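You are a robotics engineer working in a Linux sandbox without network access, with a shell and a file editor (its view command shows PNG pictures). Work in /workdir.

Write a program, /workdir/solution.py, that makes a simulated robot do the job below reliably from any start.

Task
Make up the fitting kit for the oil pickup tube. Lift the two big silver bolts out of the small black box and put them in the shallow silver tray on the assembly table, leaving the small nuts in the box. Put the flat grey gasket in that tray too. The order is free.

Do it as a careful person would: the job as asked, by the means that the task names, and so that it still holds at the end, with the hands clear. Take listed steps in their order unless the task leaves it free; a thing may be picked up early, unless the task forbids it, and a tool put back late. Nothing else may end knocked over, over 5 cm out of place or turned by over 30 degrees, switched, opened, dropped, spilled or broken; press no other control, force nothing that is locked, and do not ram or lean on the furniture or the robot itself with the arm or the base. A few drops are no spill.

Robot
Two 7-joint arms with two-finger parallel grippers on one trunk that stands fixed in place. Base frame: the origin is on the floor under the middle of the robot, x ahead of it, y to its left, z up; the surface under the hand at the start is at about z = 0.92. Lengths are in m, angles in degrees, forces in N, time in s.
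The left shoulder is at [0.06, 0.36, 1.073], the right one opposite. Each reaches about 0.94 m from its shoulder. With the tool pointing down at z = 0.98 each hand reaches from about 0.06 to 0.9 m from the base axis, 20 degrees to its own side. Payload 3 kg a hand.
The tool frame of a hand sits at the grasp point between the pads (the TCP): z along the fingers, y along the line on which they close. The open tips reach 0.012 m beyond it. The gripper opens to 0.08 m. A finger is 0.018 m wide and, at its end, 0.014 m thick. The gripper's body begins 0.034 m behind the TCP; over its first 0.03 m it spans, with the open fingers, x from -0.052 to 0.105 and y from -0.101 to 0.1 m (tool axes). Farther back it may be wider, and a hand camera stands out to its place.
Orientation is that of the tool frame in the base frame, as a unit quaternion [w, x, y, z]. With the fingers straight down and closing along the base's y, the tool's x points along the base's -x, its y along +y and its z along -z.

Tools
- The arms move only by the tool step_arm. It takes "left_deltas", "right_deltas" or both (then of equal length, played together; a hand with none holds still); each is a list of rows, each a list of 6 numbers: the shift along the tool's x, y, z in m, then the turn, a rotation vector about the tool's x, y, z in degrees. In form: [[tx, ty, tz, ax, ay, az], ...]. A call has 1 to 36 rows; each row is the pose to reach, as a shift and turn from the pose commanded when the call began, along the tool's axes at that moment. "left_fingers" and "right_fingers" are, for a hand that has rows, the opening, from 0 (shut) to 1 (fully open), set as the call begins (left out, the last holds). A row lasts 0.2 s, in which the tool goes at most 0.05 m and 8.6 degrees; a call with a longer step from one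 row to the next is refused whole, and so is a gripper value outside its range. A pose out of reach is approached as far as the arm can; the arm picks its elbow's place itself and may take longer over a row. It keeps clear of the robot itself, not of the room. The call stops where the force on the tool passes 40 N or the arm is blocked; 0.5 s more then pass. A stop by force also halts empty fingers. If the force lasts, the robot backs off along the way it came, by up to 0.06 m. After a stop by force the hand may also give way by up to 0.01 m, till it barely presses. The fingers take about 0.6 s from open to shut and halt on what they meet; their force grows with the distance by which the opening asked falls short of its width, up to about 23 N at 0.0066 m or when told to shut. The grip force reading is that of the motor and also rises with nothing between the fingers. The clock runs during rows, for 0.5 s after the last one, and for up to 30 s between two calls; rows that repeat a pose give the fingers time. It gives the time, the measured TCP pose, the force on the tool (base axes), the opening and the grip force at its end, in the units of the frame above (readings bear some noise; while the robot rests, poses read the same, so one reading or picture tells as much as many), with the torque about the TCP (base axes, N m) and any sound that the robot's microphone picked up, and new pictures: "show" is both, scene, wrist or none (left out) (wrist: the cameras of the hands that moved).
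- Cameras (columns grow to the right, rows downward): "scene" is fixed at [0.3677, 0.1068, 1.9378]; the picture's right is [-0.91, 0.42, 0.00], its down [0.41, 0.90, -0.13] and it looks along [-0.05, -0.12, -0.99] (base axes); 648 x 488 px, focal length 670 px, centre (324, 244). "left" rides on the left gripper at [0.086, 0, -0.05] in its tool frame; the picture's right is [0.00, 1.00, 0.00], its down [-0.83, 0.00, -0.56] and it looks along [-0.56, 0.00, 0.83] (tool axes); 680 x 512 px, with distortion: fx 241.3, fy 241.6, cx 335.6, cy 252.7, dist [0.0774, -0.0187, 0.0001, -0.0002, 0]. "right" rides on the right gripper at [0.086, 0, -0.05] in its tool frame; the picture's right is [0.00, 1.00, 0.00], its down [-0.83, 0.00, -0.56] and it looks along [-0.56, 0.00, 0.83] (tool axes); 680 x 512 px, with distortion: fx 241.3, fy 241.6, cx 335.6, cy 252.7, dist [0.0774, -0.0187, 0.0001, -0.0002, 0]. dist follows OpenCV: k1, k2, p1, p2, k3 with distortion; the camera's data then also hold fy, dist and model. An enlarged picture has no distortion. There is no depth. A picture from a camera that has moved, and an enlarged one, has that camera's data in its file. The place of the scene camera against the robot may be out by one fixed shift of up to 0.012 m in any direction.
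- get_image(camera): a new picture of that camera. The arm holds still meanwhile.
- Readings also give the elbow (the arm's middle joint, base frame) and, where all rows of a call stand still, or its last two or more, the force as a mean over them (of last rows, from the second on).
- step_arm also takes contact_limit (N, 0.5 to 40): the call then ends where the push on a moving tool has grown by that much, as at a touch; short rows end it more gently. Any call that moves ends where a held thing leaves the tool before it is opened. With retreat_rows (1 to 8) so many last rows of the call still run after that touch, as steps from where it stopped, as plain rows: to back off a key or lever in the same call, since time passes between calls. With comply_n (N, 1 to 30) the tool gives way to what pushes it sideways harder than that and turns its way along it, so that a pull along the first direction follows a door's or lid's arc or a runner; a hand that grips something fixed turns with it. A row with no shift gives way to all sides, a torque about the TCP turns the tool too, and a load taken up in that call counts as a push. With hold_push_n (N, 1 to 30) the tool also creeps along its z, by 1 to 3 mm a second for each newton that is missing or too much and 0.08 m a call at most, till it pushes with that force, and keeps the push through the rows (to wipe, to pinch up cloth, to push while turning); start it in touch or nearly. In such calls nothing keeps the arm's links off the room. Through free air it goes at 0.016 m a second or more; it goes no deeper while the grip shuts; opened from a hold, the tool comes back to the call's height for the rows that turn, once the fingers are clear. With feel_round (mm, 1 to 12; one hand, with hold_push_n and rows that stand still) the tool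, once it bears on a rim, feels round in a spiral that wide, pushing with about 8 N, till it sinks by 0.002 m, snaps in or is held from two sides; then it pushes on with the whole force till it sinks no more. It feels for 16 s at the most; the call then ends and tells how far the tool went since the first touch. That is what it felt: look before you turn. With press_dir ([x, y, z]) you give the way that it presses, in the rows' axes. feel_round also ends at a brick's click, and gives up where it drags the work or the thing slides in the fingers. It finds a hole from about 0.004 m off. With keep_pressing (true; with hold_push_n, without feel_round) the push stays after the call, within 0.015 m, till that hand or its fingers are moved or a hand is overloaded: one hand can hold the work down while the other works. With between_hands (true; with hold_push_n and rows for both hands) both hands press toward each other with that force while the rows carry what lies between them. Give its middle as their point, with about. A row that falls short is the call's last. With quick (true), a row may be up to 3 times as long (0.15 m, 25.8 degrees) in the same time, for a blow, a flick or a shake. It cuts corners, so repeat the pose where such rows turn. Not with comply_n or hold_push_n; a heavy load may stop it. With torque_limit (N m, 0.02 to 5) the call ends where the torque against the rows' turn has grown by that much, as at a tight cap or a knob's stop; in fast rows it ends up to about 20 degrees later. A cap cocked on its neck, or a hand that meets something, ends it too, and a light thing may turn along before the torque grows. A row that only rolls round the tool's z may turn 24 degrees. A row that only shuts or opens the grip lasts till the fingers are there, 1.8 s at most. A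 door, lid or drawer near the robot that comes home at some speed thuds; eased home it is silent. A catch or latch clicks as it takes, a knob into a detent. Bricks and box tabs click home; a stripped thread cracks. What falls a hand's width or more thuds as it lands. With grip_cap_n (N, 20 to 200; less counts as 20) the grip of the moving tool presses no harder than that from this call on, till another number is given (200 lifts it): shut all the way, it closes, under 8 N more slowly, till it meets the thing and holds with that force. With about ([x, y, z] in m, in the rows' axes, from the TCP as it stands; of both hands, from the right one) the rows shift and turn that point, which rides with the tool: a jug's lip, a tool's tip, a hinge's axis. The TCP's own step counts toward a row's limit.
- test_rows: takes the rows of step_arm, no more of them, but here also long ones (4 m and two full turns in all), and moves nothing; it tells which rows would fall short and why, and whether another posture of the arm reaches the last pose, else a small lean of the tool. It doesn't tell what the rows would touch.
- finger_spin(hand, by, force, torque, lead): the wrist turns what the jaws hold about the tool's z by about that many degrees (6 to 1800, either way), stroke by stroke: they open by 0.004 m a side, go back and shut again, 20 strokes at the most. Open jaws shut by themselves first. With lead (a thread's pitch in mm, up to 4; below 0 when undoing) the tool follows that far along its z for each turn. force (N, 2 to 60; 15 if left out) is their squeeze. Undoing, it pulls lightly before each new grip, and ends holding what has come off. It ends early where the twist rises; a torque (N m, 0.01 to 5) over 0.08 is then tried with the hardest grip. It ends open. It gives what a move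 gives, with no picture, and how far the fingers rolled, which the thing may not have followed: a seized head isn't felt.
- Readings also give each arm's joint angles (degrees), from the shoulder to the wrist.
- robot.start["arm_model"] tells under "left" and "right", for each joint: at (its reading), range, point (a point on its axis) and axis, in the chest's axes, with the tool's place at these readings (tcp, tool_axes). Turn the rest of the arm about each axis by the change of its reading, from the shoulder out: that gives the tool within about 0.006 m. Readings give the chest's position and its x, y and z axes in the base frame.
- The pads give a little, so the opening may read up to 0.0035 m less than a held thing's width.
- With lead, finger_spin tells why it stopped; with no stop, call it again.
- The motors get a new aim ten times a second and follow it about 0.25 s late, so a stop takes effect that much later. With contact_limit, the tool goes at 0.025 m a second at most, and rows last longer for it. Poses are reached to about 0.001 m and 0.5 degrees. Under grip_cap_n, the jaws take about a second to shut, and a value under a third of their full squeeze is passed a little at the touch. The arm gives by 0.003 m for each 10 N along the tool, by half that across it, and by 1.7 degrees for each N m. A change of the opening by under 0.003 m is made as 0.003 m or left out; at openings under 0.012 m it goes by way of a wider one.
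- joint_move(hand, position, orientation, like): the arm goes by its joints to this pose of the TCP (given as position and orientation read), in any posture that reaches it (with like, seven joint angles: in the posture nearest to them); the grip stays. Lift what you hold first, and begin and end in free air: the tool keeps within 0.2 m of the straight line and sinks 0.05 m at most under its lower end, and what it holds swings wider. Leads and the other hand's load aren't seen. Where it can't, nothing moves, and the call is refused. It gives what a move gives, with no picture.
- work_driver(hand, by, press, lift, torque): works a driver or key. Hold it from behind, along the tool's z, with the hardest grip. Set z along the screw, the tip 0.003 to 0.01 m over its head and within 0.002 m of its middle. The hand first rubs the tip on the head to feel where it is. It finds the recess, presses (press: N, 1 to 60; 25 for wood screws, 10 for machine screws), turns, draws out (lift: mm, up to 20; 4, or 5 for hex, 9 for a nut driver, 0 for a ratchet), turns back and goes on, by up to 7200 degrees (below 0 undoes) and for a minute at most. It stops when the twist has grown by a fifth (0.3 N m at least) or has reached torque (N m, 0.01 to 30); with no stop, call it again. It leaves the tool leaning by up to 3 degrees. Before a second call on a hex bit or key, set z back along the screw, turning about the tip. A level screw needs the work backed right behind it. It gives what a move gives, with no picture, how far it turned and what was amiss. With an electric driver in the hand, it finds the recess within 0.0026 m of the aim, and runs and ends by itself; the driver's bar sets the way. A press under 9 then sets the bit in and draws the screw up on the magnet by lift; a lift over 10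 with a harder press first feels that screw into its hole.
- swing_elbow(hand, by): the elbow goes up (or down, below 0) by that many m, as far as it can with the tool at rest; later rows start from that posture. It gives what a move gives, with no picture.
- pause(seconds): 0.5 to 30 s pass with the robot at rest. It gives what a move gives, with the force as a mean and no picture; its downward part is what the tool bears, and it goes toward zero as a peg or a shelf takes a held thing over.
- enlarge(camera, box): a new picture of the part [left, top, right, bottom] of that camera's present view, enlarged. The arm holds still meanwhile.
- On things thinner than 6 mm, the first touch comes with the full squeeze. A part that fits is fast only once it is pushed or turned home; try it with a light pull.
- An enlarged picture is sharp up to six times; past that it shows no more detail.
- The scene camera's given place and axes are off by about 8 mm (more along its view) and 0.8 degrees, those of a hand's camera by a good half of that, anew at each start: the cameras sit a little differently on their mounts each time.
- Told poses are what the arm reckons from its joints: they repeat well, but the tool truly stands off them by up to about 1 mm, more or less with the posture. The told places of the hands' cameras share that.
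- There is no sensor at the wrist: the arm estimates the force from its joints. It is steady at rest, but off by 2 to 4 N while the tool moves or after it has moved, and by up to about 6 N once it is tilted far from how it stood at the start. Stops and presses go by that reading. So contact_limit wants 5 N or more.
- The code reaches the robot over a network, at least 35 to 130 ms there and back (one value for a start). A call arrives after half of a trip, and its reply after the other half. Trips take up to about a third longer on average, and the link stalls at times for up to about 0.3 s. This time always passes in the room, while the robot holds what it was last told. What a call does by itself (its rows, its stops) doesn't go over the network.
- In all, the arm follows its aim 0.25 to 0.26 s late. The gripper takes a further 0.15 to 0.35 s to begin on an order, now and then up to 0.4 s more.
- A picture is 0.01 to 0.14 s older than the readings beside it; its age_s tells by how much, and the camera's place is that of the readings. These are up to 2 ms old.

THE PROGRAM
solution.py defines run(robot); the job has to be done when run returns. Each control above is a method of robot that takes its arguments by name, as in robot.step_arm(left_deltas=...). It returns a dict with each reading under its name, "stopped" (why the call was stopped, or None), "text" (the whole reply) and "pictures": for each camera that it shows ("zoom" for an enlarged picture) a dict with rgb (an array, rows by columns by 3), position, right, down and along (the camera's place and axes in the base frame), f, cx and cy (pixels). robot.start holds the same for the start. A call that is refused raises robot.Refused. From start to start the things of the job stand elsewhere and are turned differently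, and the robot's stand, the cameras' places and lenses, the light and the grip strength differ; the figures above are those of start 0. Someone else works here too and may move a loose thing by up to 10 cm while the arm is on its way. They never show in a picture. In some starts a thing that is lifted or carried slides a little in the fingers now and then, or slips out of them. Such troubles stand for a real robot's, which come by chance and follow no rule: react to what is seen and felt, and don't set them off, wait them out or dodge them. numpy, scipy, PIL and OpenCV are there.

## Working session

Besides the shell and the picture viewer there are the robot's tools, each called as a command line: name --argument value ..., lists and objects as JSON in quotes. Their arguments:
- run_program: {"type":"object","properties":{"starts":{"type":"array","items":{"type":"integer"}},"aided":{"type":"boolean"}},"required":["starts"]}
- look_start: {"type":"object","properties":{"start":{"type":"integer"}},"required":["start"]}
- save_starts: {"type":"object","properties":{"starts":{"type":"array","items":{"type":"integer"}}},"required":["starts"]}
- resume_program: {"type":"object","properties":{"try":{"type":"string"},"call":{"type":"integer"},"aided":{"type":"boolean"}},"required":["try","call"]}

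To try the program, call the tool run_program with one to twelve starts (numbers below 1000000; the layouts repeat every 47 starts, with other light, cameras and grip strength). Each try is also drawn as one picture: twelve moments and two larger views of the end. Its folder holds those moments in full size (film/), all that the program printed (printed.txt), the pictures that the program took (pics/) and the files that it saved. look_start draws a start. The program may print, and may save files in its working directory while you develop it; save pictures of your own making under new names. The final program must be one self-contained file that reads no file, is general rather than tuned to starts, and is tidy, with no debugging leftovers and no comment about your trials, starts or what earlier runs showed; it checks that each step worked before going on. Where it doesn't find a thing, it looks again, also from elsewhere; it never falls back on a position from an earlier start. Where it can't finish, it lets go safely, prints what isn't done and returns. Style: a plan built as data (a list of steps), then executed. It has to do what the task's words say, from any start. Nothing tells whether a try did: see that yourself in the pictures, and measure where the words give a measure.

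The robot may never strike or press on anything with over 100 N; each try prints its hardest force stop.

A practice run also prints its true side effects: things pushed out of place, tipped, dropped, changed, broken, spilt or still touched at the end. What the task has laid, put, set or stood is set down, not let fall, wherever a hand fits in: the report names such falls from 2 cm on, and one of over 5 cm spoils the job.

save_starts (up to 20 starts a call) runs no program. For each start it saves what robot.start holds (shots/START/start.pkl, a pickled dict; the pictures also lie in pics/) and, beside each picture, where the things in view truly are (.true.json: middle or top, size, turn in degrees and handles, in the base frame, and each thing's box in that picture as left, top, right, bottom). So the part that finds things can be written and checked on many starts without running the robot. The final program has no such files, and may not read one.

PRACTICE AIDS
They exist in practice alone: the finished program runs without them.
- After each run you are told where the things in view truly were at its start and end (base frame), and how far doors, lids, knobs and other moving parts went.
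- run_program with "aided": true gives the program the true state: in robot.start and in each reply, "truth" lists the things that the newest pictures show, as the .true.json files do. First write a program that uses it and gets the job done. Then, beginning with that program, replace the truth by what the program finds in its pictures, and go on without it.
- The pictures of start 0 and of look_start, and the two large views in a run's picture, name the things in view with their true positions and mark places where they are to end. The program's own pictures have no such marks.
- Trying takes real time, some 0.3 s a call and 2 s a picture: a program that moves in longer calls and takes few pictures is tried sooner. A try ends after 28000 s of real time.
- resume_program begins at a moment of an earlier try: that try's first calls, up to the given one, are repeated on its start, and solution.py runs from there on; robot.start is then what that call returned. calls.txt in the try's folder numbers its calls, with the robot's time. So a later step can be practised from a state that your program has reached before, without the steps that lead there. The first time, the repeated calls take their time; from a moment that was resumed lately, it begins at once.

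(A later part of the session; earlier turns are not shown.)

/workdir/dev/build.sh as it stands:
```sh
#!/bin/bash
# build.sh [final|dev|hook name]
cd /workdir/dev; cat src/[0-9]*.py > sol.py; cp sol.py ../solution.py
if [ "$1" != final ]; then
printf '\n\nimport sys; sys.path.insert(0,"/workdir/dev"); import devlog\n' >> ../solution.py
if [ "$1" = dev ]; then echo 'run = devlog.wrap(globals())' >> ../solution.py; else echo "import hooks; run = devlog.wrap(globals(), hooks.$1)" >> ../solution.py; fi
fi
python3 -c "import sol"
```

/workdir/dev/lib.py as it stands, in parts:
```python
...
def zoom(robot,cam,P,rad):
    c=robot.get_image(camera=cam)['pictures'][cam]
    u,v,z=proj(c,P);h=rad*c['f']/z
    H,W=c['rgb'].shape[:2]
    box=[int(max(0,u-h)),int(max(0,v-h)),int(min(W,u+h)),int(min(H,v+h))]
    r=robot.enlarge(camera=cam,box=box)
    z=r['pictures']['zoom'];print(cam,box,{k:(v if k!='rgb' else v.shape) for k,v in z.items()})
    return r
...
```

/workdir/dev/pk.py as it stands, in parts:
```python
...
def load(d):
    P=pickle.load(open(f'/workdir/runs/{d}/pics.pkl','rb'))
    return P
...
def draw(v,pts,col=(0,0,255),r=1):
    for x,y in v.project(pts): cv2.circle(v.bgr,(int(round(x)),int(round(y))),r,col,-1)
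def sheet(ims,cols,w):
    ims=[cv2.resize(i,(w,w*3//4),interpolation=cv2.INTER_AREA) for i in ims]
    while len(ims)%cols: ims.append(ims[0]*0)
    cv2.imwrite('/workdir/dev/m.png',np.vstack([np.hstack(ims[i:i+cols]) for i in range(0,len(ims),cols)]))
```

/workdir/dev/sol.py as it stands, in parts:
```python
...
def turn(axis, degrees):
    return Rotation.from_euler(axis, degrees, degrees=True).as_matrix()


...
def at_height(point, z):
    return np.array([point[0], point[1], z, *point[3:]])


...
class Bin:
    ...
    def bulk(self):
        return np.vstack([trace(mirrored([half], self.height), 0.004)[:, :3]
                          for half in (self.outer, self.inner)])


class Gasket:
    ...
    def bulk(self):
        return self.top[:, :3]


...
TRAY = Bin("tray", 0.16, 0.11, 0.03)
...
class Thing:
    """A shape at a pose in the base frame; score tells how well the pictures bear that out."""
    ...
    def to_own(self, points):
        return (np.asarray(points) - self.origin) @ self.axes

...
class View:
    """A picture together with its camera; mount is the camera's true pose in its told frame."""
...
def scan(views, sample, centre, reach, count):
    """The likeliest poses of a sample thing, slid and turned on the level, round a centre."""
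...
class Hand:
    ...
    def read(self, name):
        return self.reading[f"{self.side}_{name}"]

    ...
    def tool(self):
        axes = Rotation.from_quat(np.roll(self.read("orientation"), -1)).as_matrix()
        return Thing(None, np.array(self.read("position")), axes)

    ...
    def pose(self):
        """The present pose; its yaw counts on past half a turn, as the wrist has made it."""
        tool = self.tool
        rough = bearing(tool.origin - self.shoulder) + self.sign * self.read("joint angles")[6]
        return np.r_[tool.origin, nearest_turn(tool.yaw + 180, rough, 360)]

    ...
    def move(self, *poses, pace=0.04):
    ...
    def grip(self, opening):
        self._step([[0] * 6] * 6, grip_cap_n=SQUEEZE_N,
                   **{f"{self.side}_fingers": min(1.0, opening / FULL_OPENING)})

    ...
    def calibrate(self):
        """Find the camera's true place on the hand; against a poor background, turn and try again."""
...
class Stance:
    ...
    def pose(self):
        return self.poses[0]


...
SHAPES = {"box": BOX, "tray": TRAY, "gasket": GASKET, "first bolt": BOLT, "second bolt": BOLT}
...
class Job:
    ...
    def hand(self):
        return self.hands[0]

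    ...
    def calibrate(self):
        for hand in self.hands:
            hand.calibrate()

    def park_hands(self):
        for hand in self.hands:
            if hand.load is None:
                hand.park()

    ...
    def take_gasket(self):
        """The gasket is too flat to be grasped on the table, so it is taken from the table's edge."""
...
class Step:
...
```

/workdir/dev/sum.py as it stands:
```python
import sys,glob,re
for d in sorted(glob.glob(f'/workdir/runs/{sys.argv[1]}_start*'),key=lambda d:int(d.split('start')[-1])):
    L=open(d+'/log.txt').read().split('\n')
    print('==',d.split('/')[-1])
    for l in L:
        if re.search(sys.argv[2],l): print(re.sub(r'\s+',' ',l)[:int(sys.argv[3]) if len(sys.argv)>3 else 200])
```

View /workdir/dev/m.png

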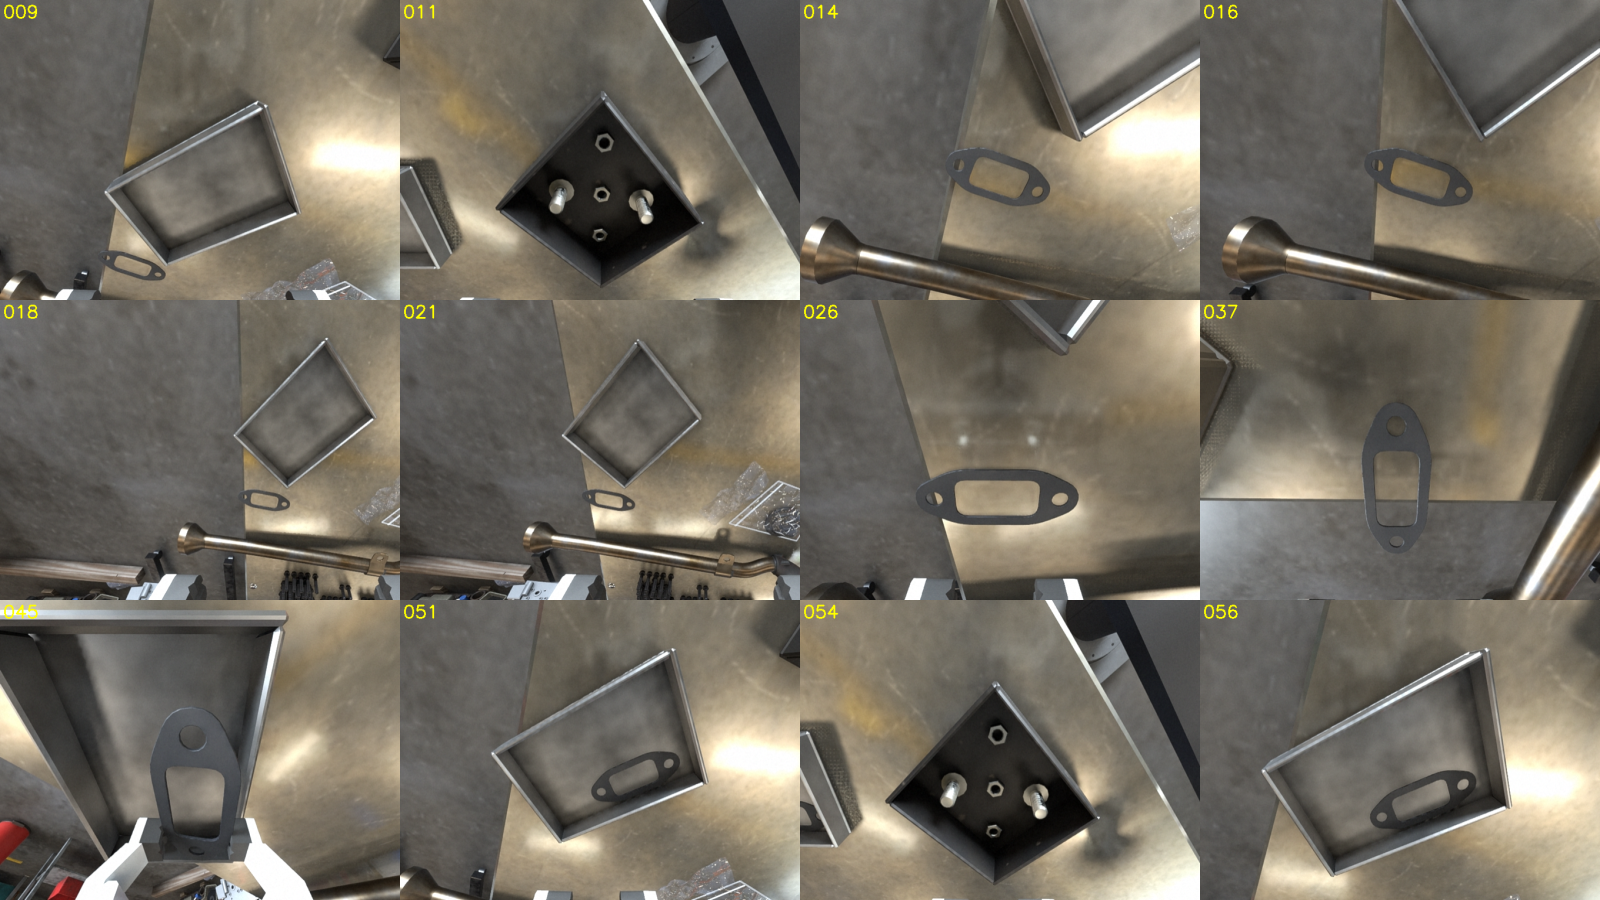

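```bash
cd /workdir/dev; cat > t4.py <<'EOF'
import json,glob,sys,cv2,numpy as np
from pk import *
d='/workdir/runs/019_start25'
for f in sorted(glob.glob(d+'/pics/*zoom.png'))[2:18]:
    p=json.load(open(f[:-3]+'json'));p['rgb']=cv2.imread(f)[...,::-1];p={k:(np.array(v) if isinstance(v,list) else v) for k,v in p.items()}
    v=View(p);t=scan([v],Thing(TRAY,np.array([.6,-.155,.92]),np.eye(3)),np.array([.6,-.155,.92]),.05,4)[0]
    print(f[-12:-9],t.origin.round(3),round(t.yaw),round(t.score,2))
EOF
python3 t4.py; ls ../runs/019_start25/film
```

```text
009 [ 0.597 -0.162  0.92 ] 138 0.41
011 [ 0.6   -0.159  0.92 ] 138 0.16
014 [ 0.601 -0.194  0.92 ] 47 0.17
016 [ 0.599 -0.159  0.92 ] 138 0.17
018 [ 0.6   -0.157  0.92 ] 138 0.56
021 [ 0.599 -0.157  0.92 ] 138 0.51
026 [ 0.623 -0.204  0.92 ] 11 0.06
037 [ 0.647 -0.174  0.92 ] 2 0.05
045 [ 0.57  -0.162  0.92 ] 137 0.34
051 [ 0.571 -0.165  0.92 ] 137 0.52
054 [ 0.572 -0.165  0.92 ] 138 0.14
056 [ 0.571 -0.165  0.92 ] 137 0.54
058 [ 0.571 -0.164  0.92 ] 138 0.48
061 [ 0.571 -0.165  0.92 ] 137 0.48
063 [ 0.571 -0.165  0.92 ] 138 0.15
065 [ 0.613 -0.126  0.92 ] 106 0.0
00_0s.png
01_10s.png
02_28s.png
03_41s.png
04_53s.png
05_63s.png
06_83s.png
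07_96s.png
08_109s.png
09_122s.png
10_147s.png
11_159s.png
```

```bash
cd /workdir/dev; cat > t4.py <<'EOF'
import json,glob,sys,cv2,numpy as np
from pk import *
d='/workdir/runs/019_start25'
ims=[]
for n in ('026','037'):
    f=f'{d}/pics/{n}_zoom.png'
    p=json.load(open(f[:-3]+'json'));p['rgb']=cv2.imread(f)[...,::-1];p={k:(np.array(v) if isinstance(v,list) else v) for k,v in p.items()}
    v=View(p);v.bgr=cv2.imread(f);print(p['position'])
    draw(v,Thing(TRAY,np.array([.6,-.157,.92]),turn('z',138)).bulk(),(0,255,0));draw(v,Thing(TRAY,np.array([.571,-.164,.92]),turn('z',137)).bulk(),(0,0,255))
    ims.append(v.bgr)
for n in ('02_28s','03_41s','04_53s','05_63s'): ims.append(cv2.imread(f'{d}/film/{n}.png'))
sheet(ims,3,520)
EOF
python3 t4.py
```

```text
[ 0.6555 -0.1978  1.0461]
[ 0.7401 -0.1759  1.0455]
```

View /workdir/dev/m.png

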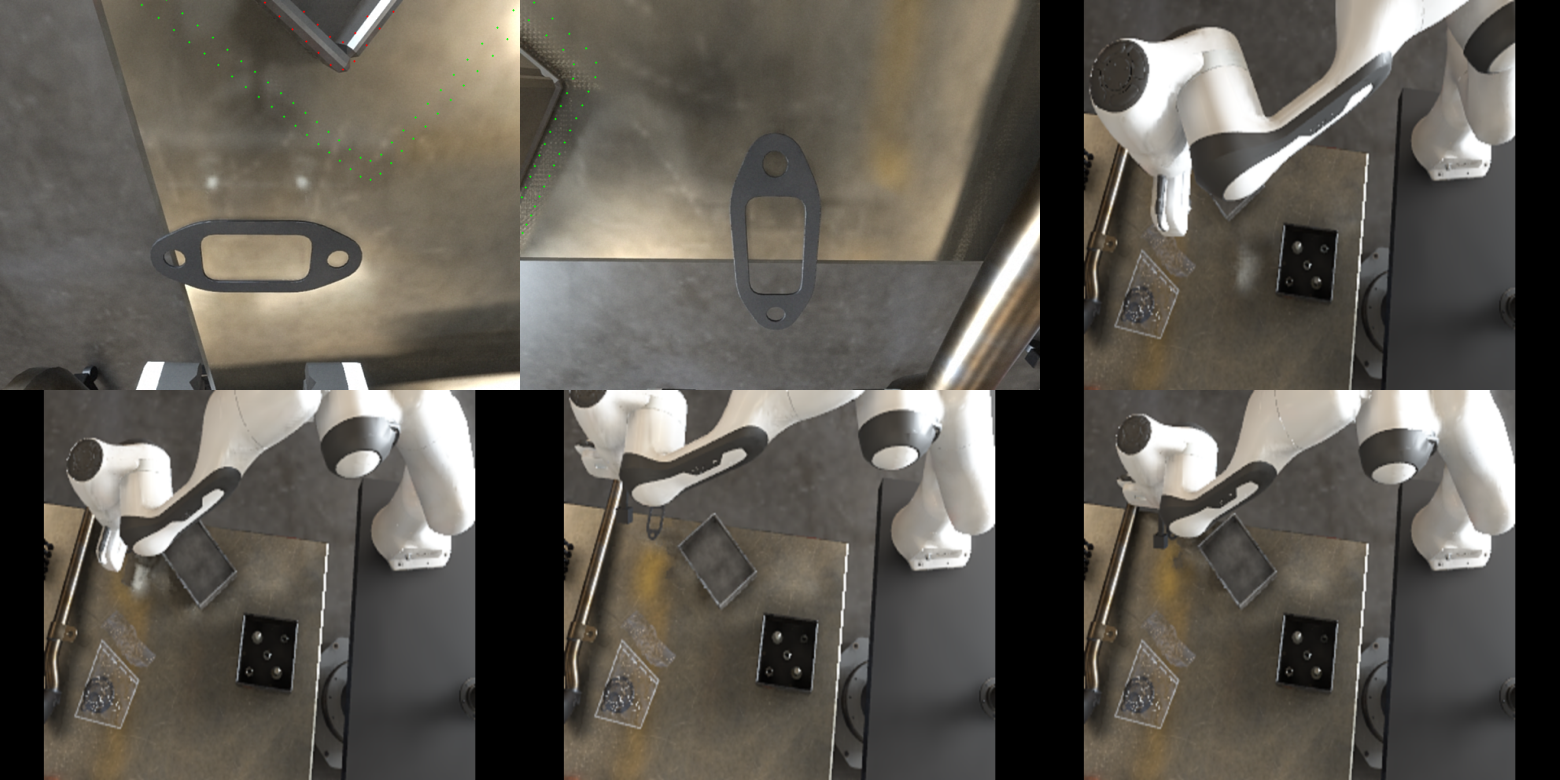

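```bash
cd /workdir; ls runs | tr '\n' ' '; for r in 012 013 014 016 017; do python3 dev/sum.py $r 'EXP' 150 2>/dev/null | head -40; done; grep -n "grip(" runs/00[4-9]*/solution.py | grep -v "grip(0.0)" | sed 's/.*solution.py//' | sort | uniq -c | sort -rn | head -20
```

```text
003_start0 004_start1 004_start2 004_start3 004_start7 005_start0 005_start5 006_start0 006_start3 007_start2 007_start3 008_start3 009_start0 009_start1 009_start2 009_start3 010_start16 010_start2 010_start3 011_start16 011_start17 011_start2 011_start22 011_start3 012_start16 012_start2 012_start22 012_start3 013_start0 013_start10 013_start24 014_start25 014_start28 014_start35 014_start5 015_start1 015_start12 015_start19 015_start27 015_start28 015_start31 015_start8 015_start9 016_start12 016_start27 016_start28 016_start8 017_start1 017_start28 018_start27 018_start28 019_start25 019_start5 == 012_start2
== 012_start3
== 012_start16
== 012_start22
== 013_start0
== 013_start10
== 013_start24
== 014_start5
== 014_start25
== 014_start28
== 014_start35
== 016_start8
EXP touch [ 0.7711 -0.2544 0.9208] [1.1, -2.8, -2.4] box [0.44 0. 0.92]
EXP back [ 0.7705 -0.2553 0.9211] [0.2, -1.1, -2.5]
EXP grip w 0.0369 own [18.1 -1. 0.5] dyaw 1 tilt 1 [0.77, -0.237, 0.921]
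EXP move 9 t 97.4 w 0.0369 own [17.9 0.4 0.5] dyaw 0 tilt 1 [0.756, -0.055, 0.971]
EXP move 19 t 120.3 w 0.0369 own [18.4 -0.3 0.5] dyaw 0 tilt 1 [0.755, -0.055, 1.031]
EXP move 29 t 142.8 w 0.0369 own [17.8 -0.5 0.8] dyaw 0 tilt 1 [0.756, -0.056, 0.97]
EXP perch [ 0.7703 -0.2563 0.9213] 0.0369
EXP perch w 0.0369 own [17.3 -0.5 0.3] dyaw 0 tilt 0 [0.77, -0.239, 0.921]
EXP perch [ 0.7707 -0.2585 0.9214] 0.0366
EXP perch [ 0.7714 -0.2593 0.9203] 0.0369
EXP perch w 0.0369 own [17.3 -0.5 -0.7] dyaw -1 tilt 2 [0.771, -0.242, 0.921]
EXP perch [ 0.7706 -0.2613 0.9216] 0.0369
EXP perch [ 0.7705 -0.2628 0.9206] 0.0
EXP perch w 0.0 own [-4.980e+01 -8.000e-01 9.195e+02] dyaw 4 tilt 180 [0.769, -0.31, 0.001]
== 016_start12
EXP touch [ 0.7244 -0.2086 0.9214] [0.0, -1.7, 0.4] box [0.39 0.05 0.92]
EXP back [ 0.7249 -0.2092 0.9213] [-0.5, 0.2, 1.1]
EXP grip w 0.0364 own [26. -0.8 0.2] dyaw 0 tilt 1 [0.721, -0.184, 0.921]
EXP move 1 t 62.0 w 0.035 own [31.6 0.5 1.3] dyaw -1 tilt 1 [0.696, -0.006, 0.971]
EXP lost 5 74.2 [ 0.7248 -0.0799 0.9713]
EXP lost w 0.0199 own [148.3 28.9 199.6] dyaw -4 tilt 0 [0.672, 0.061, 0.921]
== 016_start27
EXP touch [ 0.6305 -0.3051 0.9212] [-1.1, -0.7, 1.5] box [ 0.39 -0.05 0.92]
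EXP back [ 0.6309 -0.3058 0.9213] [-1.4, 0.2, 1.9]
EXP grip w 0.0366 own [19.9 0.1 0.3] dyaw 0 tilt 1 [0.631, -0.286, 0.921]
EXP move 1 t 55.3 w 0.0356 own [18.8 0.7 3.7] dyaw 1 tilt 14 [0.614, -0.105, 0.969]
EXP lost 6 70.2 [ 0.631 -0.2087 0.972 ]
EXP lost w 0.02 own [ 62.8 4.1 202. ] dyaw -11 tilt 0 [0.631, -0.145, 0.921]
== 016_start28
EXP touch [ 0.7068 -0.2558 0.9215] [-0.3, 0.0, 0.8] box [0.44 0. 0.92]
EXP back [ 0.707 -0.2568 0.9214] [0.1, 1.0, 0.9]
EXP grip w 0.037 own [18.8 0.4 0.6] dyaw 0 tilt 1 [0.708, -0.238, 0.921]
EXP move 8 t 143.0 w 0.0362 own [22.8 -0.4 3.2] dyaw 1 tilt 9 [0.708, -0.145, 0.969]
EXP move 9 t 145.2 w 0.0362 own [23.1 0.1 3.3] dyaw 0 tilt 10 [0.688, -0.054, 0.968]
EXP lost 14 159.9 [ 0.7072 -0.1677 0.9725]
EXP lost w 0.0199 own [ 56.6 -4.7 201.9] dyaw -61 tilt 180 [0.704, -0.11, 0.921]
== 017_start1
EXP top 0.004 0.008 dz 0.5 [-2.6, 1.5, 6.5] [1.6, 1.5, 6.2] err [ 6.6 -1. ] 11
EXP top 0.004 0.008 dz 0.9 [-3.4, -0.7, 7.1] [-3.6, -2.2, 10.3] err [-3.2 -7.5] -6
EXP top 0.008 0.008 dz 0.8 [-4.4, -1.5, 13.9] [3.7, 1.7, 10.8] err [ 0.5 -0.1] 0
EXP top 0.008 0.008 dz 0.6 [-3.2, -2.0, 14.0] [-4.2, -3.3, 15.0] err [ 0.2 -0.5] 0
EXP top 0.004 0.003 dz 0.6 [-1.9, 0.5, 7.5] [1.2, -0.7, 5.8] err [ 0.4 -1.1] 0
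EXP top 0.004 0.003 dz 0.8 [-2.7, -1.0, 6.1] [-2.5, -1.5, 5.1] err [-0.5 0.1] 0
EXP top 0.004 0.02 dz 0.7 [-2.9, 0.2, 6.0] [2.6, 1.8, 4.6] err [7. 0.4] 9
EXP top 0.004 0.02 dz 0.6 [-0.3, 0.5, 5.7] [-2.6, -2.7, 8.4] err [-1.6 -5.3] -7
EXP top 0.002 0.008 dz 0.7 [-1.1, 0.9, 3.7] [1.9, 0.5, 5.2] err [12.1 0.1] 12
EXP top 0.002 0.008 dz 0.8 [-2.8, -1.4, 3.3] [-3.8, 0.6, 3.8] err [ -8.2 -12.4] -13
EXP win 0.001 0.008 dz 2.1 [-0.7, -0.6, 0.7] [0.4, 0.3, 2.3] err [21.1 1.8] 18
EXP win 0.001 0.008 dz 2.0 [-1.1, -1.3, 1.1] [-1.3, -1.0, 0.7] err [-24. -23.2] -23
EXP win 0.003 0.008 dz 2.4 [-2.5, -0.4, 4.4] [1.1, 0.4, 6.6] err [ 2.4 -0.3] 4
EXP win 0.003 0.008 dz 2.2 [-0.6, -0.9, 4.7] [-2.6, 0.3, 7.6] err [-2.9 -8.3] -10
EXP win 0 0.008 dz 2.1 [-0.8, -1.2, 0.4] [-1.5, 0.3, -0.4] err [83.6 25.5] 52
EXP win 0 0.008 dz 2.2 [1.1, 0.6, 0.2] [-1.6, -1.9, -1.8] err [-12.9 -12.3] -15
== 017_start28
EXP top 0.004 0.008 dz 0.2 [-1.1, 0.6, 9.2] [4.4, 0.1, 7.5] err [ 3.6 -0.4] -7
EXP top 0.004 0.008 dz 0.4 [-2.4, -0.9, 9.7] [-3.7, -3.3, 12.8] err [-1.3 -8.4] -11
EXP top 0.008 0.008 dz 0.5 [-1.3, -1.4, 14.9] [5.2, 1.9, 12.2] err [ 0.5 -0. ] 2
EXP top 0.008 0.008 dz 0.4 [-2.4, -1.0, 16.9] [-6.6, -0.9, 16.9] err [ 0.9 -0.8] -1
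EXP top 0.004 0.003 dz 0.2 [-2.3, -0.1, 8.2] [2.7, 1.6, 7.4] err [1.1 1.2] 1
EXP top 0.004 0.003 dz 0.1 [1.4, 0.7, 8.6] [-1.9, 0.1, 9.7] err [ 0.9 -1.5] 0
EXP top 0.004 0.02 dz 0.3 [-0.7, 0.6, 8.1] [2.9, 2.7, 7.5] err [9.3 0.1] 11
EXP top 0.004 0.02 dz 0.3 [-1.9, 0.0, 9.5] [-3.3, -1.5, 11.2] err [-3.6 -5.5] -8
EXP top 0.002 0.008 dz 0.4 [-1.2, 0.4, 6.0] [3.0, 1.9, 6.5] err [12.9 -1.1] 14
EXP top 0.002 0.008 dz 0.2 [-0.7, -0.1, 5.6] [-0.1, -0.8, 5.4] err [-10.9 -15.1] -15
EXP win 0.001 0.008 dz 1.8 [2.1, 1.9, 4.4] [3.2, 1.0, 4.4] err [26.7 1.1] 22
EXP win 0.001 0.008 dz 1.8 [0.3, -0.1, 5.3] [-1.4, -0.2, 4.2] err [-25.5 -23. ] -23
EXP win 0.003 0.008 dz 1.7 [-0.4, 0.8, 8.0] [3.4, 1.3, 6.3] err [3.9 2. ] 8
EXP win 0.003 0.008 dz 1.8 [-1.9, -0.8, 7.9] [-2.6, -1.0, 10.5] err [-1.9 -3.7] -7
EXP win 0 0.008 dz 2.0 [0.1, 0.8, 1.8] [1.1, -0.6, 1.0] err [86.9 29. ] 56
EXP win 0 0.008 dz 1.9 [0.2, 1.1, 3.3] [-0.9, 0.1, 3.4] err [-11.2 -8.5] -12
      4 :44:            h.grip(v.get('op',0.046))
      4 :37:            if not held(): e.log('miss',e.st(),end=' ');need=True;h.grip(0.05);continue
      4 :36:            h.grip(v.get('ask',0.0345))
      4 :22:        A.grip(w); p,R=A.pose(); save('fingers',A,zoom2(robot,A,p,0.055))
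      4 :17:            h.grip(0.05)
      4 :13:            p,yaw=e.relook();down(p,yaw);h.grip(ask/1000);e.log('==',ask,e.st(),e.inhand(e.th,0.05))
      2 :774:        hand.grip(stance.opening)
      2 :736:            hand.grip(stance.opening)
      2 :734:        hand.grip(GASKET.width - 0.004 if thing.shape is GASKET else 0.0)
      2 :722:        hand.grip(stance.opening)
      2 :497:            self.grip(FULL_OPENING)
      2 :479:    def grip(self, opening):
      2 :32:        h.lower(at_height(p,0.928),yaw,0.003);h.grip(op);h.rise(1.0)
      2 :31:        h.lower(at_height(p,0.928),yaw,0.003);h.grip(op);h.rise(1.0)
      2 :21:        h.grip(ask)
      2 :21:            h.grip(ask)
      2 :15:        h.travel(at_height(th.origin,1.02),yaw);h.grip(op)
      2 :13:        h.travel(at_height(th.origin,1.02),yaw);h.grip(op)
      1 :19:        h.grip(0.05)
      1 :15:          for a in asks: h.grip(a/1000);e.log(e.st(),end='')
```

```bash
cd /workdir; grep -l "GASKET.width - 0.004" runs/*/solution.py; for d in $(grep -l "GASKET.width - 0.004" runs/*/solution.py); do echo $d; head -c 400 $(dirname $d)/printed.txt; done; for r in 007_start2 008_start3 009_start0 009_start1; do echo == $r; head -c 900 runs/$r/printed.txt; ls runs/$r; done
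```

```text
runs/005_start0/solution.py
runs/005_start5/solution.py
runs/005_start0/solution.py
put the gasket in the tray: the gasket slipped out of the fingers
put the gasket in the tray: the gasket slipped out of the fingers
put the gasket in the tray: the gasket slipped out of the fingers
Not done: put the gasket in the tray
runs/005_start5/solution.py
put the gasket in the tray: the gasket slipped out of the fingers
put the gasket in the tray: the gasket slipped out of the fingers
put the gasket in the tray: the gasket slipped out of the fingers
Not done: put the gasket in the tray
== 007_start2
Traceback (most recent call last):
  File "solution.py", line 15, in run
    h.travel(at_height(th.origin,1.02),yaw);h.grip(op)
    ~~~~~~~~^^^^^^^^^^^^^^^^^^^^^^^^^^^^^^^
  File "/workdir/dev/sol.py", line 464, in travel
    self.rise(TRAVEL_Z)
    ~~~~~~~~~^^^^^^^^^^
  File "/workdir/dev/sol.py", line 461, in rise
    self.move(at_height(self.position, z), pace=0.015)
    ~~~~~~~~~^^^^^^^^^^^^^^^^^^^^^^^^^^^^^^^^^^^^^^^^^
  File "/workdir/dev/sol.py", line 451, in move
    stopped = self._glide(target, yaw, pace)
  File "/workdir/dev/sol.py", line 443, in _glide
    self._step(np.outer(np.arange(1, rows + 1) / rows, delta).tolist(), **options)
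film
film.png
log.txt
pics
printed.txt
solution.py
== 008_start3
calls.txt
film
film.png
log.txt
pics
printed.txt
solution.py
== 009_start0
calls.txt
film
film.png
log.txt
pics
printed.txt
solution.py
== 009_start1
calls.txt
film
film.png
log.txt
pics
printed.txt
solution.py
```

```bash
cd /workdir/dev; cp hooks.py hooks_v1.py; cat > hooks.py <<'EOF'
import numpy as np,types,pickle,glob
def ns(G): return types.SimpleNamespace(**G)
def truth_things(g,T):
    o={}
    for t in T:
        n=t['name']
        if n=='parts tray': 
            k='tray' if t['size'][0]>.15 else 'box'
            o[k]=g.Thing(g.SHAPES[k],g.at_height(t['centre'],.92),g.turn('z',t['yaw']),1.)
        if n=='flange gasket': o['gasket']=g.Thing(g.GASKET,g.at_height(t['centre'],.92),g.turn('z',t['yaw']),1.)
    return o
def which(robot):
    import json
    tab=json.load(open('/workdir/dev/starts.json'))
    return int(min(tab,key=lambda k:np.abs(np.subtract(tab[k],robot.start['right_position']+robot.start['left_position'])).sum()))
def shake(G,log):
    g=ns(G);J=g.Job
    def inhand(s,tag):
        T=s.robot.get_image(camera=s.hand.side)['truth']
        for t in T:
            if t['name']=='flange gasket': log('EXP',tag,'w',s.hand.read('grip_width'),s.hand.read('finger_force'),'own',np.round(s.hand.tool.to_own(t['centre'])*1000,1),'dyaw',round((t['yaw']-s.hand.pose[3]+90)%180-90),'tilt',t['tilt'],t['centre'])
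    def close_on(s,name):
        s.hand.grip(0.0335);inhand(s,'grip')
    J.close_on=close_on
    def test(s):
        s.known.update(truth_things(g,s.robot.start['truth']+s.robot.get_image(camera='scene')['truth']))
        s.known['tray']=g.replace(s.known['tray'],origin=np.minimum(s.known['tray'].origin,[1,.1,1]))
        s.take_gasket();h=s.hand;p=h.pose;w=h.read('grip_width');f=h.read('finger_force')
        h.move(p+[0,0,.05,0])
        for i in range(30):
            h.move(p+[-.02,.08+.1*(i%2),.05,40*(i%2)],pace=.025)
            if abs(h.read('grip_width')-w)>.00015 or abs(h.read('finger_force')-f)>1.5 or i%10==9: inhand(s,f'move {i} t {h.reading["time_s"]}');w=h.read('grip_width');f=h.read('finger_force')
            if not h.gripping:
                log('EXP lost',i,h.reading['time_s'],h.pose,h.reading['stopped']);h.move(h.pose+[0,0,.15,0]);inhand(s,'lost');return
    G['PLAN'][:]=[g.Step('c',lambda s:(s.hands[0].calibrate(),s.park_hands())),g.Step('t',test)]
    G['attempt'].__defaults__=(1,)
EOF
python3 - <<'EOF'
import pickle,glob,json
t={}
for f in glob.glob('/workdir/shots/*/start.pkl'):
    s=pickle.load(open(f,'rb'));t[f.split('/')[-2]]=list(s['right_position'])+list(s['left_position'])
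json.dump(t,open('/workdir/dev/starts.json','w'));print(sorted(map(int,t)))
EOF
./build.sh shake
```

```text
[0, 1, 2, 3, 4, 5, 6, 7, 8, 9, 10, 11, 12, 13, 14, 15, 16, 17, 18, 19, 20, 21, 22, 23, 24, 25, 26, 27, 28, 29, 30, 31, 32, 33, 34, 35, 36]
```

run_program --starts '[12,27,28,25]' --aided true

```text
start 12: the program ran to its end; ended at 104 s after 59 calls; force stops 0; side effects: tube gasket is still touched; picture: runs/020_start12/film.png
truly, at the start (base frame, m): flange bolt middle [0.415, 0.02, 0.947], turned -90.0 degrees; parts tray middle [0.545, 0.116, 0.935], turned -80.0 degrees; flange bolt middle [0.365, 0.08, 0.947], turned -90.0 degrees; flange gasket middle [0.722, -0.151, 0.921], turned 139.0 degrees; nut middle [0.355, 0.015, 0.928], turned -90.0 degrees; nut middle [0.425, 0.085, 0.928], turned -90.0 degrees; nut middle [0.39, 0.05, 0.928], turned -90.0 degrees; parts tray middle [0.39, 0.05, 0.947], turned -90.0 degrees; seal bag middle [0.731, 0.144, 0.923], turned -90.0 degrees; sponge middle [0.585, 0.55, 0.936]; empty plastic bag middle [0.706, 0.062, 0.925], its own corners [[0.661, 0.108, 0.938], [0.637, 0.08, 0.923], [0.746, 0.006, 0.92], [0.775, 0.044, 0.922]], 71% lying open; dead blow mallet middle [0.784, 0.483, 0.951], turned -89.0 degrees; oil pickup tube middle [0.845, -0.023, 0.938], turned -90.0 degrees
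truly, at the end (base frame, m): flange bolt middle [0.415, 0.02, 0.947], turned -90.0 degrees; parts tray middle [0.545, 0.116, 0.935], turned -80.0 degrees; flange bolt middle [0.365, 0.08, 0.947], turned -90.0 degrees; flange gasket middle [0.691, -0.012, 0.966], turned 130.0 degrees; nut middle [0.355, 0.015, 0.928], turned -90.0 degrees; nut middle [0.425, 0.085, 0.928], turned -90.0 degrees; nut middle [0.39, 0.05, 0.928], turned -90.0 degrees; empty plastic bag middle [0.706, 0.062, 0.925], its own corners [[0.661, 0.108, 0.938], [0.637, 0.08, 0.923], [0.746, 0.006, 0.92], [0.775, 0.044, 0.922]], 71% lying open; oil pickup tube middle [0.845, -0.023, 0.938], turned -90.0 degrees; seal bag middle [0.731, 0.144, 0.923], turned -90.0 degrees; long flange bolt middle [0.929, -0.052, 0.945], turned -76.0 degrees; long flange bolt middle [0.931, -0.034, 0.945], turned -37.0 degrees; long flange bolt middle [0.928, -0.099, 0.945], turned -56.0 degrees; long flange bolt middle [0.948, -0.054, 0.945], turned -32.0 degrees; flange bolt middle [0.963, 0.036, 0.938], turned -48.0 degrees; flange bolt middle [0.969, -0.058, 0.939], turned -46.0 degrees

start 27: the program ran to its end; ended at 87 s after 50 calls; force stops 0; side effects: none; picture: runs/020_start27/film.png
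truly, at the start (base frame, m): flange bolt middle [0.415, -0.08, 0.947], turned -90.0 degrees; parts tray middle [0.462, -0.225, 0.935], turned 134.0 degrees; flange bolt middle [0.365, -0.02, 0.947], turned -90.0 degrees; flange gasket middle [0.627, -0.25, 0.921], turned -94.0 degrees; nut middle [0.355, -0.085, 0.928], turned -90.0 degrees; nut middle [0.425, -0.015, 0.928], turned -90.0 degrees; nut middle [0.39, -0.05, 0.928], turned -90.0 degrees; parts tray middle [0.39, -0.05, 0.947], turned -90.0 degrees; seal bag middle [0.731, 0.044, 0.923], turned -90.0 degrees; empty plastic bag middle [0.706, -0.038, 0.925], its own corners [[0.661, 0.008, 0.938], [0.637, -0.02, 0.923], [0.746, -0.094, 0.92], [0.775, -0.056, 0.922]], 71% lying open
truly, at the end (base frame, m): flange bolt middle [0.415, -0.08, 0.947], turned -90.0 degrees; parts tray middle [0.462, -0.225, 0.935], turned 134.0 degrees; flange bolt middle [0.365, -0.02, 0.947], turned -90.0 degrees; flange gasket middle [0.602, -0.087, 0.929], turned -74.0 degrees; nut middle [0.355, -0.085, 0.928], turned -90.0 degrees; nut middle [0.425, -0.015, 0.928], turned -90.0 degrees; nut middle [0.39, -0.05, 0.928], turned -90.0 degrees; empty plastic bag middle [0.706, -0.038, 0.925], its own corners [[0.661, 0.008, 0.938], [0.637, -0.02, 0.923], [0.746, -0.094, 0.92], [0.775, -0.056, 0.922]], 71% lying open; seal bag middle [0.731, 0.044, 0.923], turned -90.0 degrees; parts tray middle [0.39, -0.05, 0.947], turned -90.0 degrees; oil pickup tube middle [0.845, -0.123, 0.938], turned -90.0 degrees; long flange bolt middle [0.929, -0.152, 0.945], turned -76.0 degrees; long flange bolt middle [0.931, -0.134, 0.945], turned -37.0 degrees; long flange bolt middle [0.93, -0.167, 0.945], turned -81.0 degrees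; long flange bolt middle [0.929, -0.183, 0.945], turned -67.0 degrees; long flange bolt middle [0.928, -0.199, 0.945], turned -56.0 degrees
t: the right hand stopped: stopped in row 6 (right hand): the held thing left the tool; the commanded pose is now the measured one
Not done: t

start 28: the program ran to its end; ended at 104 s after 61 calls; force stops 0; side effects: tube gasket is still touched; picture: runs/020_start28/film.png
truly, at the start (base frame, m): flange bolt middle [0.465, -0.03, 0.947], turned -90.0 degrees; parts tray middle [0.608, 0.192, 0.935], turned 44.0 degrees; flange bolt middle [0.415, 0.03, 0.947], turned -90.0 degrees; flange gasket middle [0.696, -0.201, 0.921], turned -179.0 degrees; nut middle [0.405, -0.035, 0.928], turned -90.0 degrees; nut middle [0.475, 0.035, 0.928], turned -90.0 degrees; nut middle [0.44, 0.0, 0.928], turned -90.0 degrees; parts tray middle [0.44, 0.0, 0.947], turned -90.0 degrees; sponge middle [0.635, 0.5, 0.936]; dead blow mallet middle [0.834, 0.433, 0.951], turned -89.0 degrees; seal bag middle [0.781, 0.094, 0.923], turned -90.0 degrees; piston middle [0.72, 0.62, 0.972], turned -70.0 degrees; lid middle [1.035, 0.293, 1.118], turned -115.0 degrees; empty plastic bag middle [0.756, 0.012, 0.925], its own corners [[0.711, 0.058, 0.938], [0.687, 0.03, 0.923], [0.796, -0.044, 0.92], [0.825, -0.006, 0.922]], 71% lying open
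truly, at the end (base frame, m): flange bolt middle [0.465, -0.03, 0.947], turned -90.0 degrees; parts tray middle [0.608, 0.192, 0.935], turned 44.0 degrees; flange bolt middle [0.415, 0.03, 0.947], turned -90.0 degrees; flange gasket middle [0.668, -0.066, 0.966], turned 133.0 degrees; nut middle [0.405, -0.035, 0.928], turned -90.0 degrees; nut middle [0.475, 0.035, 0.928], turned -90.0 degrees; nut middle [0.44, 0.0, 0.928], turned -90.0 degrees; empty plastic bag middle [0.756, 0.012, 0.925], its own corners [[0.711, 0.058, 0.938], [0.687, 0.03, 0.923], [0.796, -0.044, 0.92], [0.825, -0.006, 0.922]], 71% lying open; seal bag middle [0.781, 0.094, 0.923], turned -90.0 degrees; oil pickup tube middle [0.895, -0.073, 0.938], turned -90.0 degrees; parts tray middle [0.44, 0.0, 0.947], turned -90.0 degrees; long flange bolt middle [0.979, -0.102, 0.945], turned -76.0 degrees; long flange bolt middle [0.981, -0.084, 0.945], turned -37.0 degrees; long flange bolt middle [0.98, -0.117, 0.945], turned -81.0 degrees; long flange bolt middle [0.979, -0.133, 0.945], turned -67.0 degrees; long flange bolt middle [0.978, -0.149, 0.945], turned -56.0 degrees

start 25: the program ran to its end; ended at 100 s after 60 calls; force stops 0; side effects: tube gasket is still touched; picture: runs/020_start25/film.png
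truly, at the start (base frame, m): flange bolt middle [0.415, -0.03, 0.947], turned -90.0 degrees; parts tray middle [0.603, -0.155, 0.935], turned -42.0 degrees; flange bolt middle [0.365, 0.03, 0.947], turned -90.0 degrees; flange gasket middle [0.741, -0.206, 0.921], turned -96.0 degrees; nut middle [0.355, -0.035, 0.928], turned -90.0 degrees; nut middle [0.425, 0.035, 0.928], turned -90.0 degrees; nut middle [0.39, 0.0, 0.928], turned -90.0 degrees; seal bag middle [0.731, 0.094, 0.923], turned -90.0 degrees; empty plastic bag middle [0.706, 0.012, 0.925], its own corners [[0.661, 0.058, 0.938], [0.637, 0.03, 0.923], [0.746, -0.044, 0.92], [0.775, -0.006, 0.922]], 71% lying open; dead blow mallet middle [0.784, 0.433, 0.951], turned -89.0 degrees; lid middle [0.985, 0.293, 1.118], turned -115.0 degrees; parts tray middle [0.39, 0.0, 0.947], turned -90.0 degrees; sponge middle [0.585, 0.5, 0.936]
truly, at the end (base frame, m): flange bolt middle [0.415, -0.03, 0.947], turned -90.0 degrees; parts tray middle [0.603, -0.155, 0.935], turned -42.0 degrees; flange bolt middle [0.365, 0.03, 0.947], turned -90.0 degrees; flange gasket middle [0.713, -0.063, 0.968], turned -49.0 degrees; nut middle [0.355, -0.035, 0.928], turned -90.0 degrees; nut middle [0.425, 0.035, 0.928], turned -90.0 degrees; nut middle [0.39, 0.0, 0.928], turned -90.0 degrees; empty plastic bag middle [0.706, 0.012, 0.925], its own corners [[0.661, 0.058, 0.938], [0.637, 0.03, 0.923], [0.746, -0.044, 0.92], [0.775, -0.006, 0.922]], 71% lying open; oil pickup tube middle [0.845, -0.073, 0.938], turned -90.0 degrees; seal bag middle [0.731, 0.094, 0.923], turned -90.0 degrees; long flange bolt middle [0.929, -0.102, 0.945], turned -76.0 degrees; long flange bolt middle [0.931, -0.084, 0.945], turned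 -37.0 degrees; long flange bolt middle [0.93, -0.117, 0.945], turned -81.0 degrees; long flange bolt middle [0.929, -0.133, 0.945], turned -67.0 degrees; long flange bolt middle [0.928, -0.149, 0.945], turned -56.0 degrees; long flange bolt middle [0.948, -0.104, 0.945], turned -32.0 degrees
```

```bash
cd /workdir; python3 dev/sum.py 020 'EXP|PRINT' 220
```

```text
== 020_start12
EXP grip w 0.0367 13.7 own [16.7 -0.4 0.6] dyaw 0 tilt 1 [0.721, -0.188, 0.921]
EXP move 9 t 67.4 w 0.0367 13.3 own [15.4 -0.3 5.3] dyaw -1 tilt 4 [0.692, -0.014, 0.966]
EXP move 19 t 85.8 w 0.0367 13.4 own [16.8 0.6 5.7] dyaw -1 tilt 1 [0.692, -0.012, 0.967]
EXP move 29 t 104.0 w 0.0367 13.5 own [16.6 0.4 6. ] dyaw -1 tilt 0 [0.691, -0.012, 0.966]
== 020_start25
EXP grip w 0.0372 8.2 own [18.5 -0.9 0.9] dyaw 1 tilt 2 [0.742, -0.237, 0.921]
EXP move 9 t 63.3 w 0.0372 7.6 own [18.2 0.1 1.5] dyaw 1 tilt 2 [0.711, -0.061, 0.97]
EXP move 19 t 81.5 w 0.0372 7.4 own [18.3 0.1 1.1] dyaw 1 tilt 2 [0.712, -0.062, 0.971]
EXP move 24 t 90.5 w 0.0367 7.3 own [17.8 -0.2 3.9] dyaw 1 tilt 8 [0.723, -0.158, 0.969]
EXP move 29 t 99.7 w 0.0365 6.8 own [18. 0. 3.9] dyaw 1 tilt 11 [0.713, -0.063, 0.968]
== 020_start27
EXP grip w 0.0369 11.9 own [20.8 0.4 0.5] dyaw 1 tilt 0 [0.629, -0.285, 0.921]
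EXP move 7 t 64.6 w 0.0366 11.2 own [20.7 0.4 3.3] dyaw 1 tilt 7 [0.596, -0.109, 0.968]
EXP move 9 t 68.4 w 0.0366 11.1 own [21.8 0.5 2.6] dyaw 2 tilt 6 [0.595, -0.109, 0.968]
EXP move 16 t 81.1 w 0.0363 10.5 own [25.9 0.4 2.3] dyaw 1 tilt 9 [0.609, -0.201, 0.969]
EXP move 17 t 83.1 w 0.0353 8.0 own [27.4 -0.1 0.9] dyaw 2 tilt 16 [0.591, -0.104, 0.97]
PRINT t: the right hand stopped: stopped in row 6 (right hand): the held thing left the tool; the commanded pose is now the measured one
PRINT Not done: t
== 020_start28
EXP grip w 0.0366 18.7 own [17.3 0.5 0.9] dyaw 0 tilt 0 [0.698, -0.241, 0.921]
EXP move 7 t 64.5 w 0.0364 18.4 own [17.4 -0.1 4.1] dyaw 0 tilt 3 [0.667, -0.065, 0.967]
EXP move 8 t 66.4 w 0.0367 19.2 own [17.6 0.4 5.5] dyaw -1 tilt 1 [0.678, -0.161, 0.967]
EXP move 9 t 68.2 w 0.0367 18.8 own [17. 0.5 5.9] dyaw 0 tilt 1 [0.668, -0.066, 0.966]
EXP move 19 t 86.2 w 0.0367 19.8 own [16.7 -0. 5.4] dyaw -1 tilt 1 [0.667, -0.066, 0.966]
EXP move 29 t 103.8 w 0.0367 18.7 own [16.9 0.2 5.1] dyaw -1 tilt 0 [0.668, -0.066, 0.966]
```

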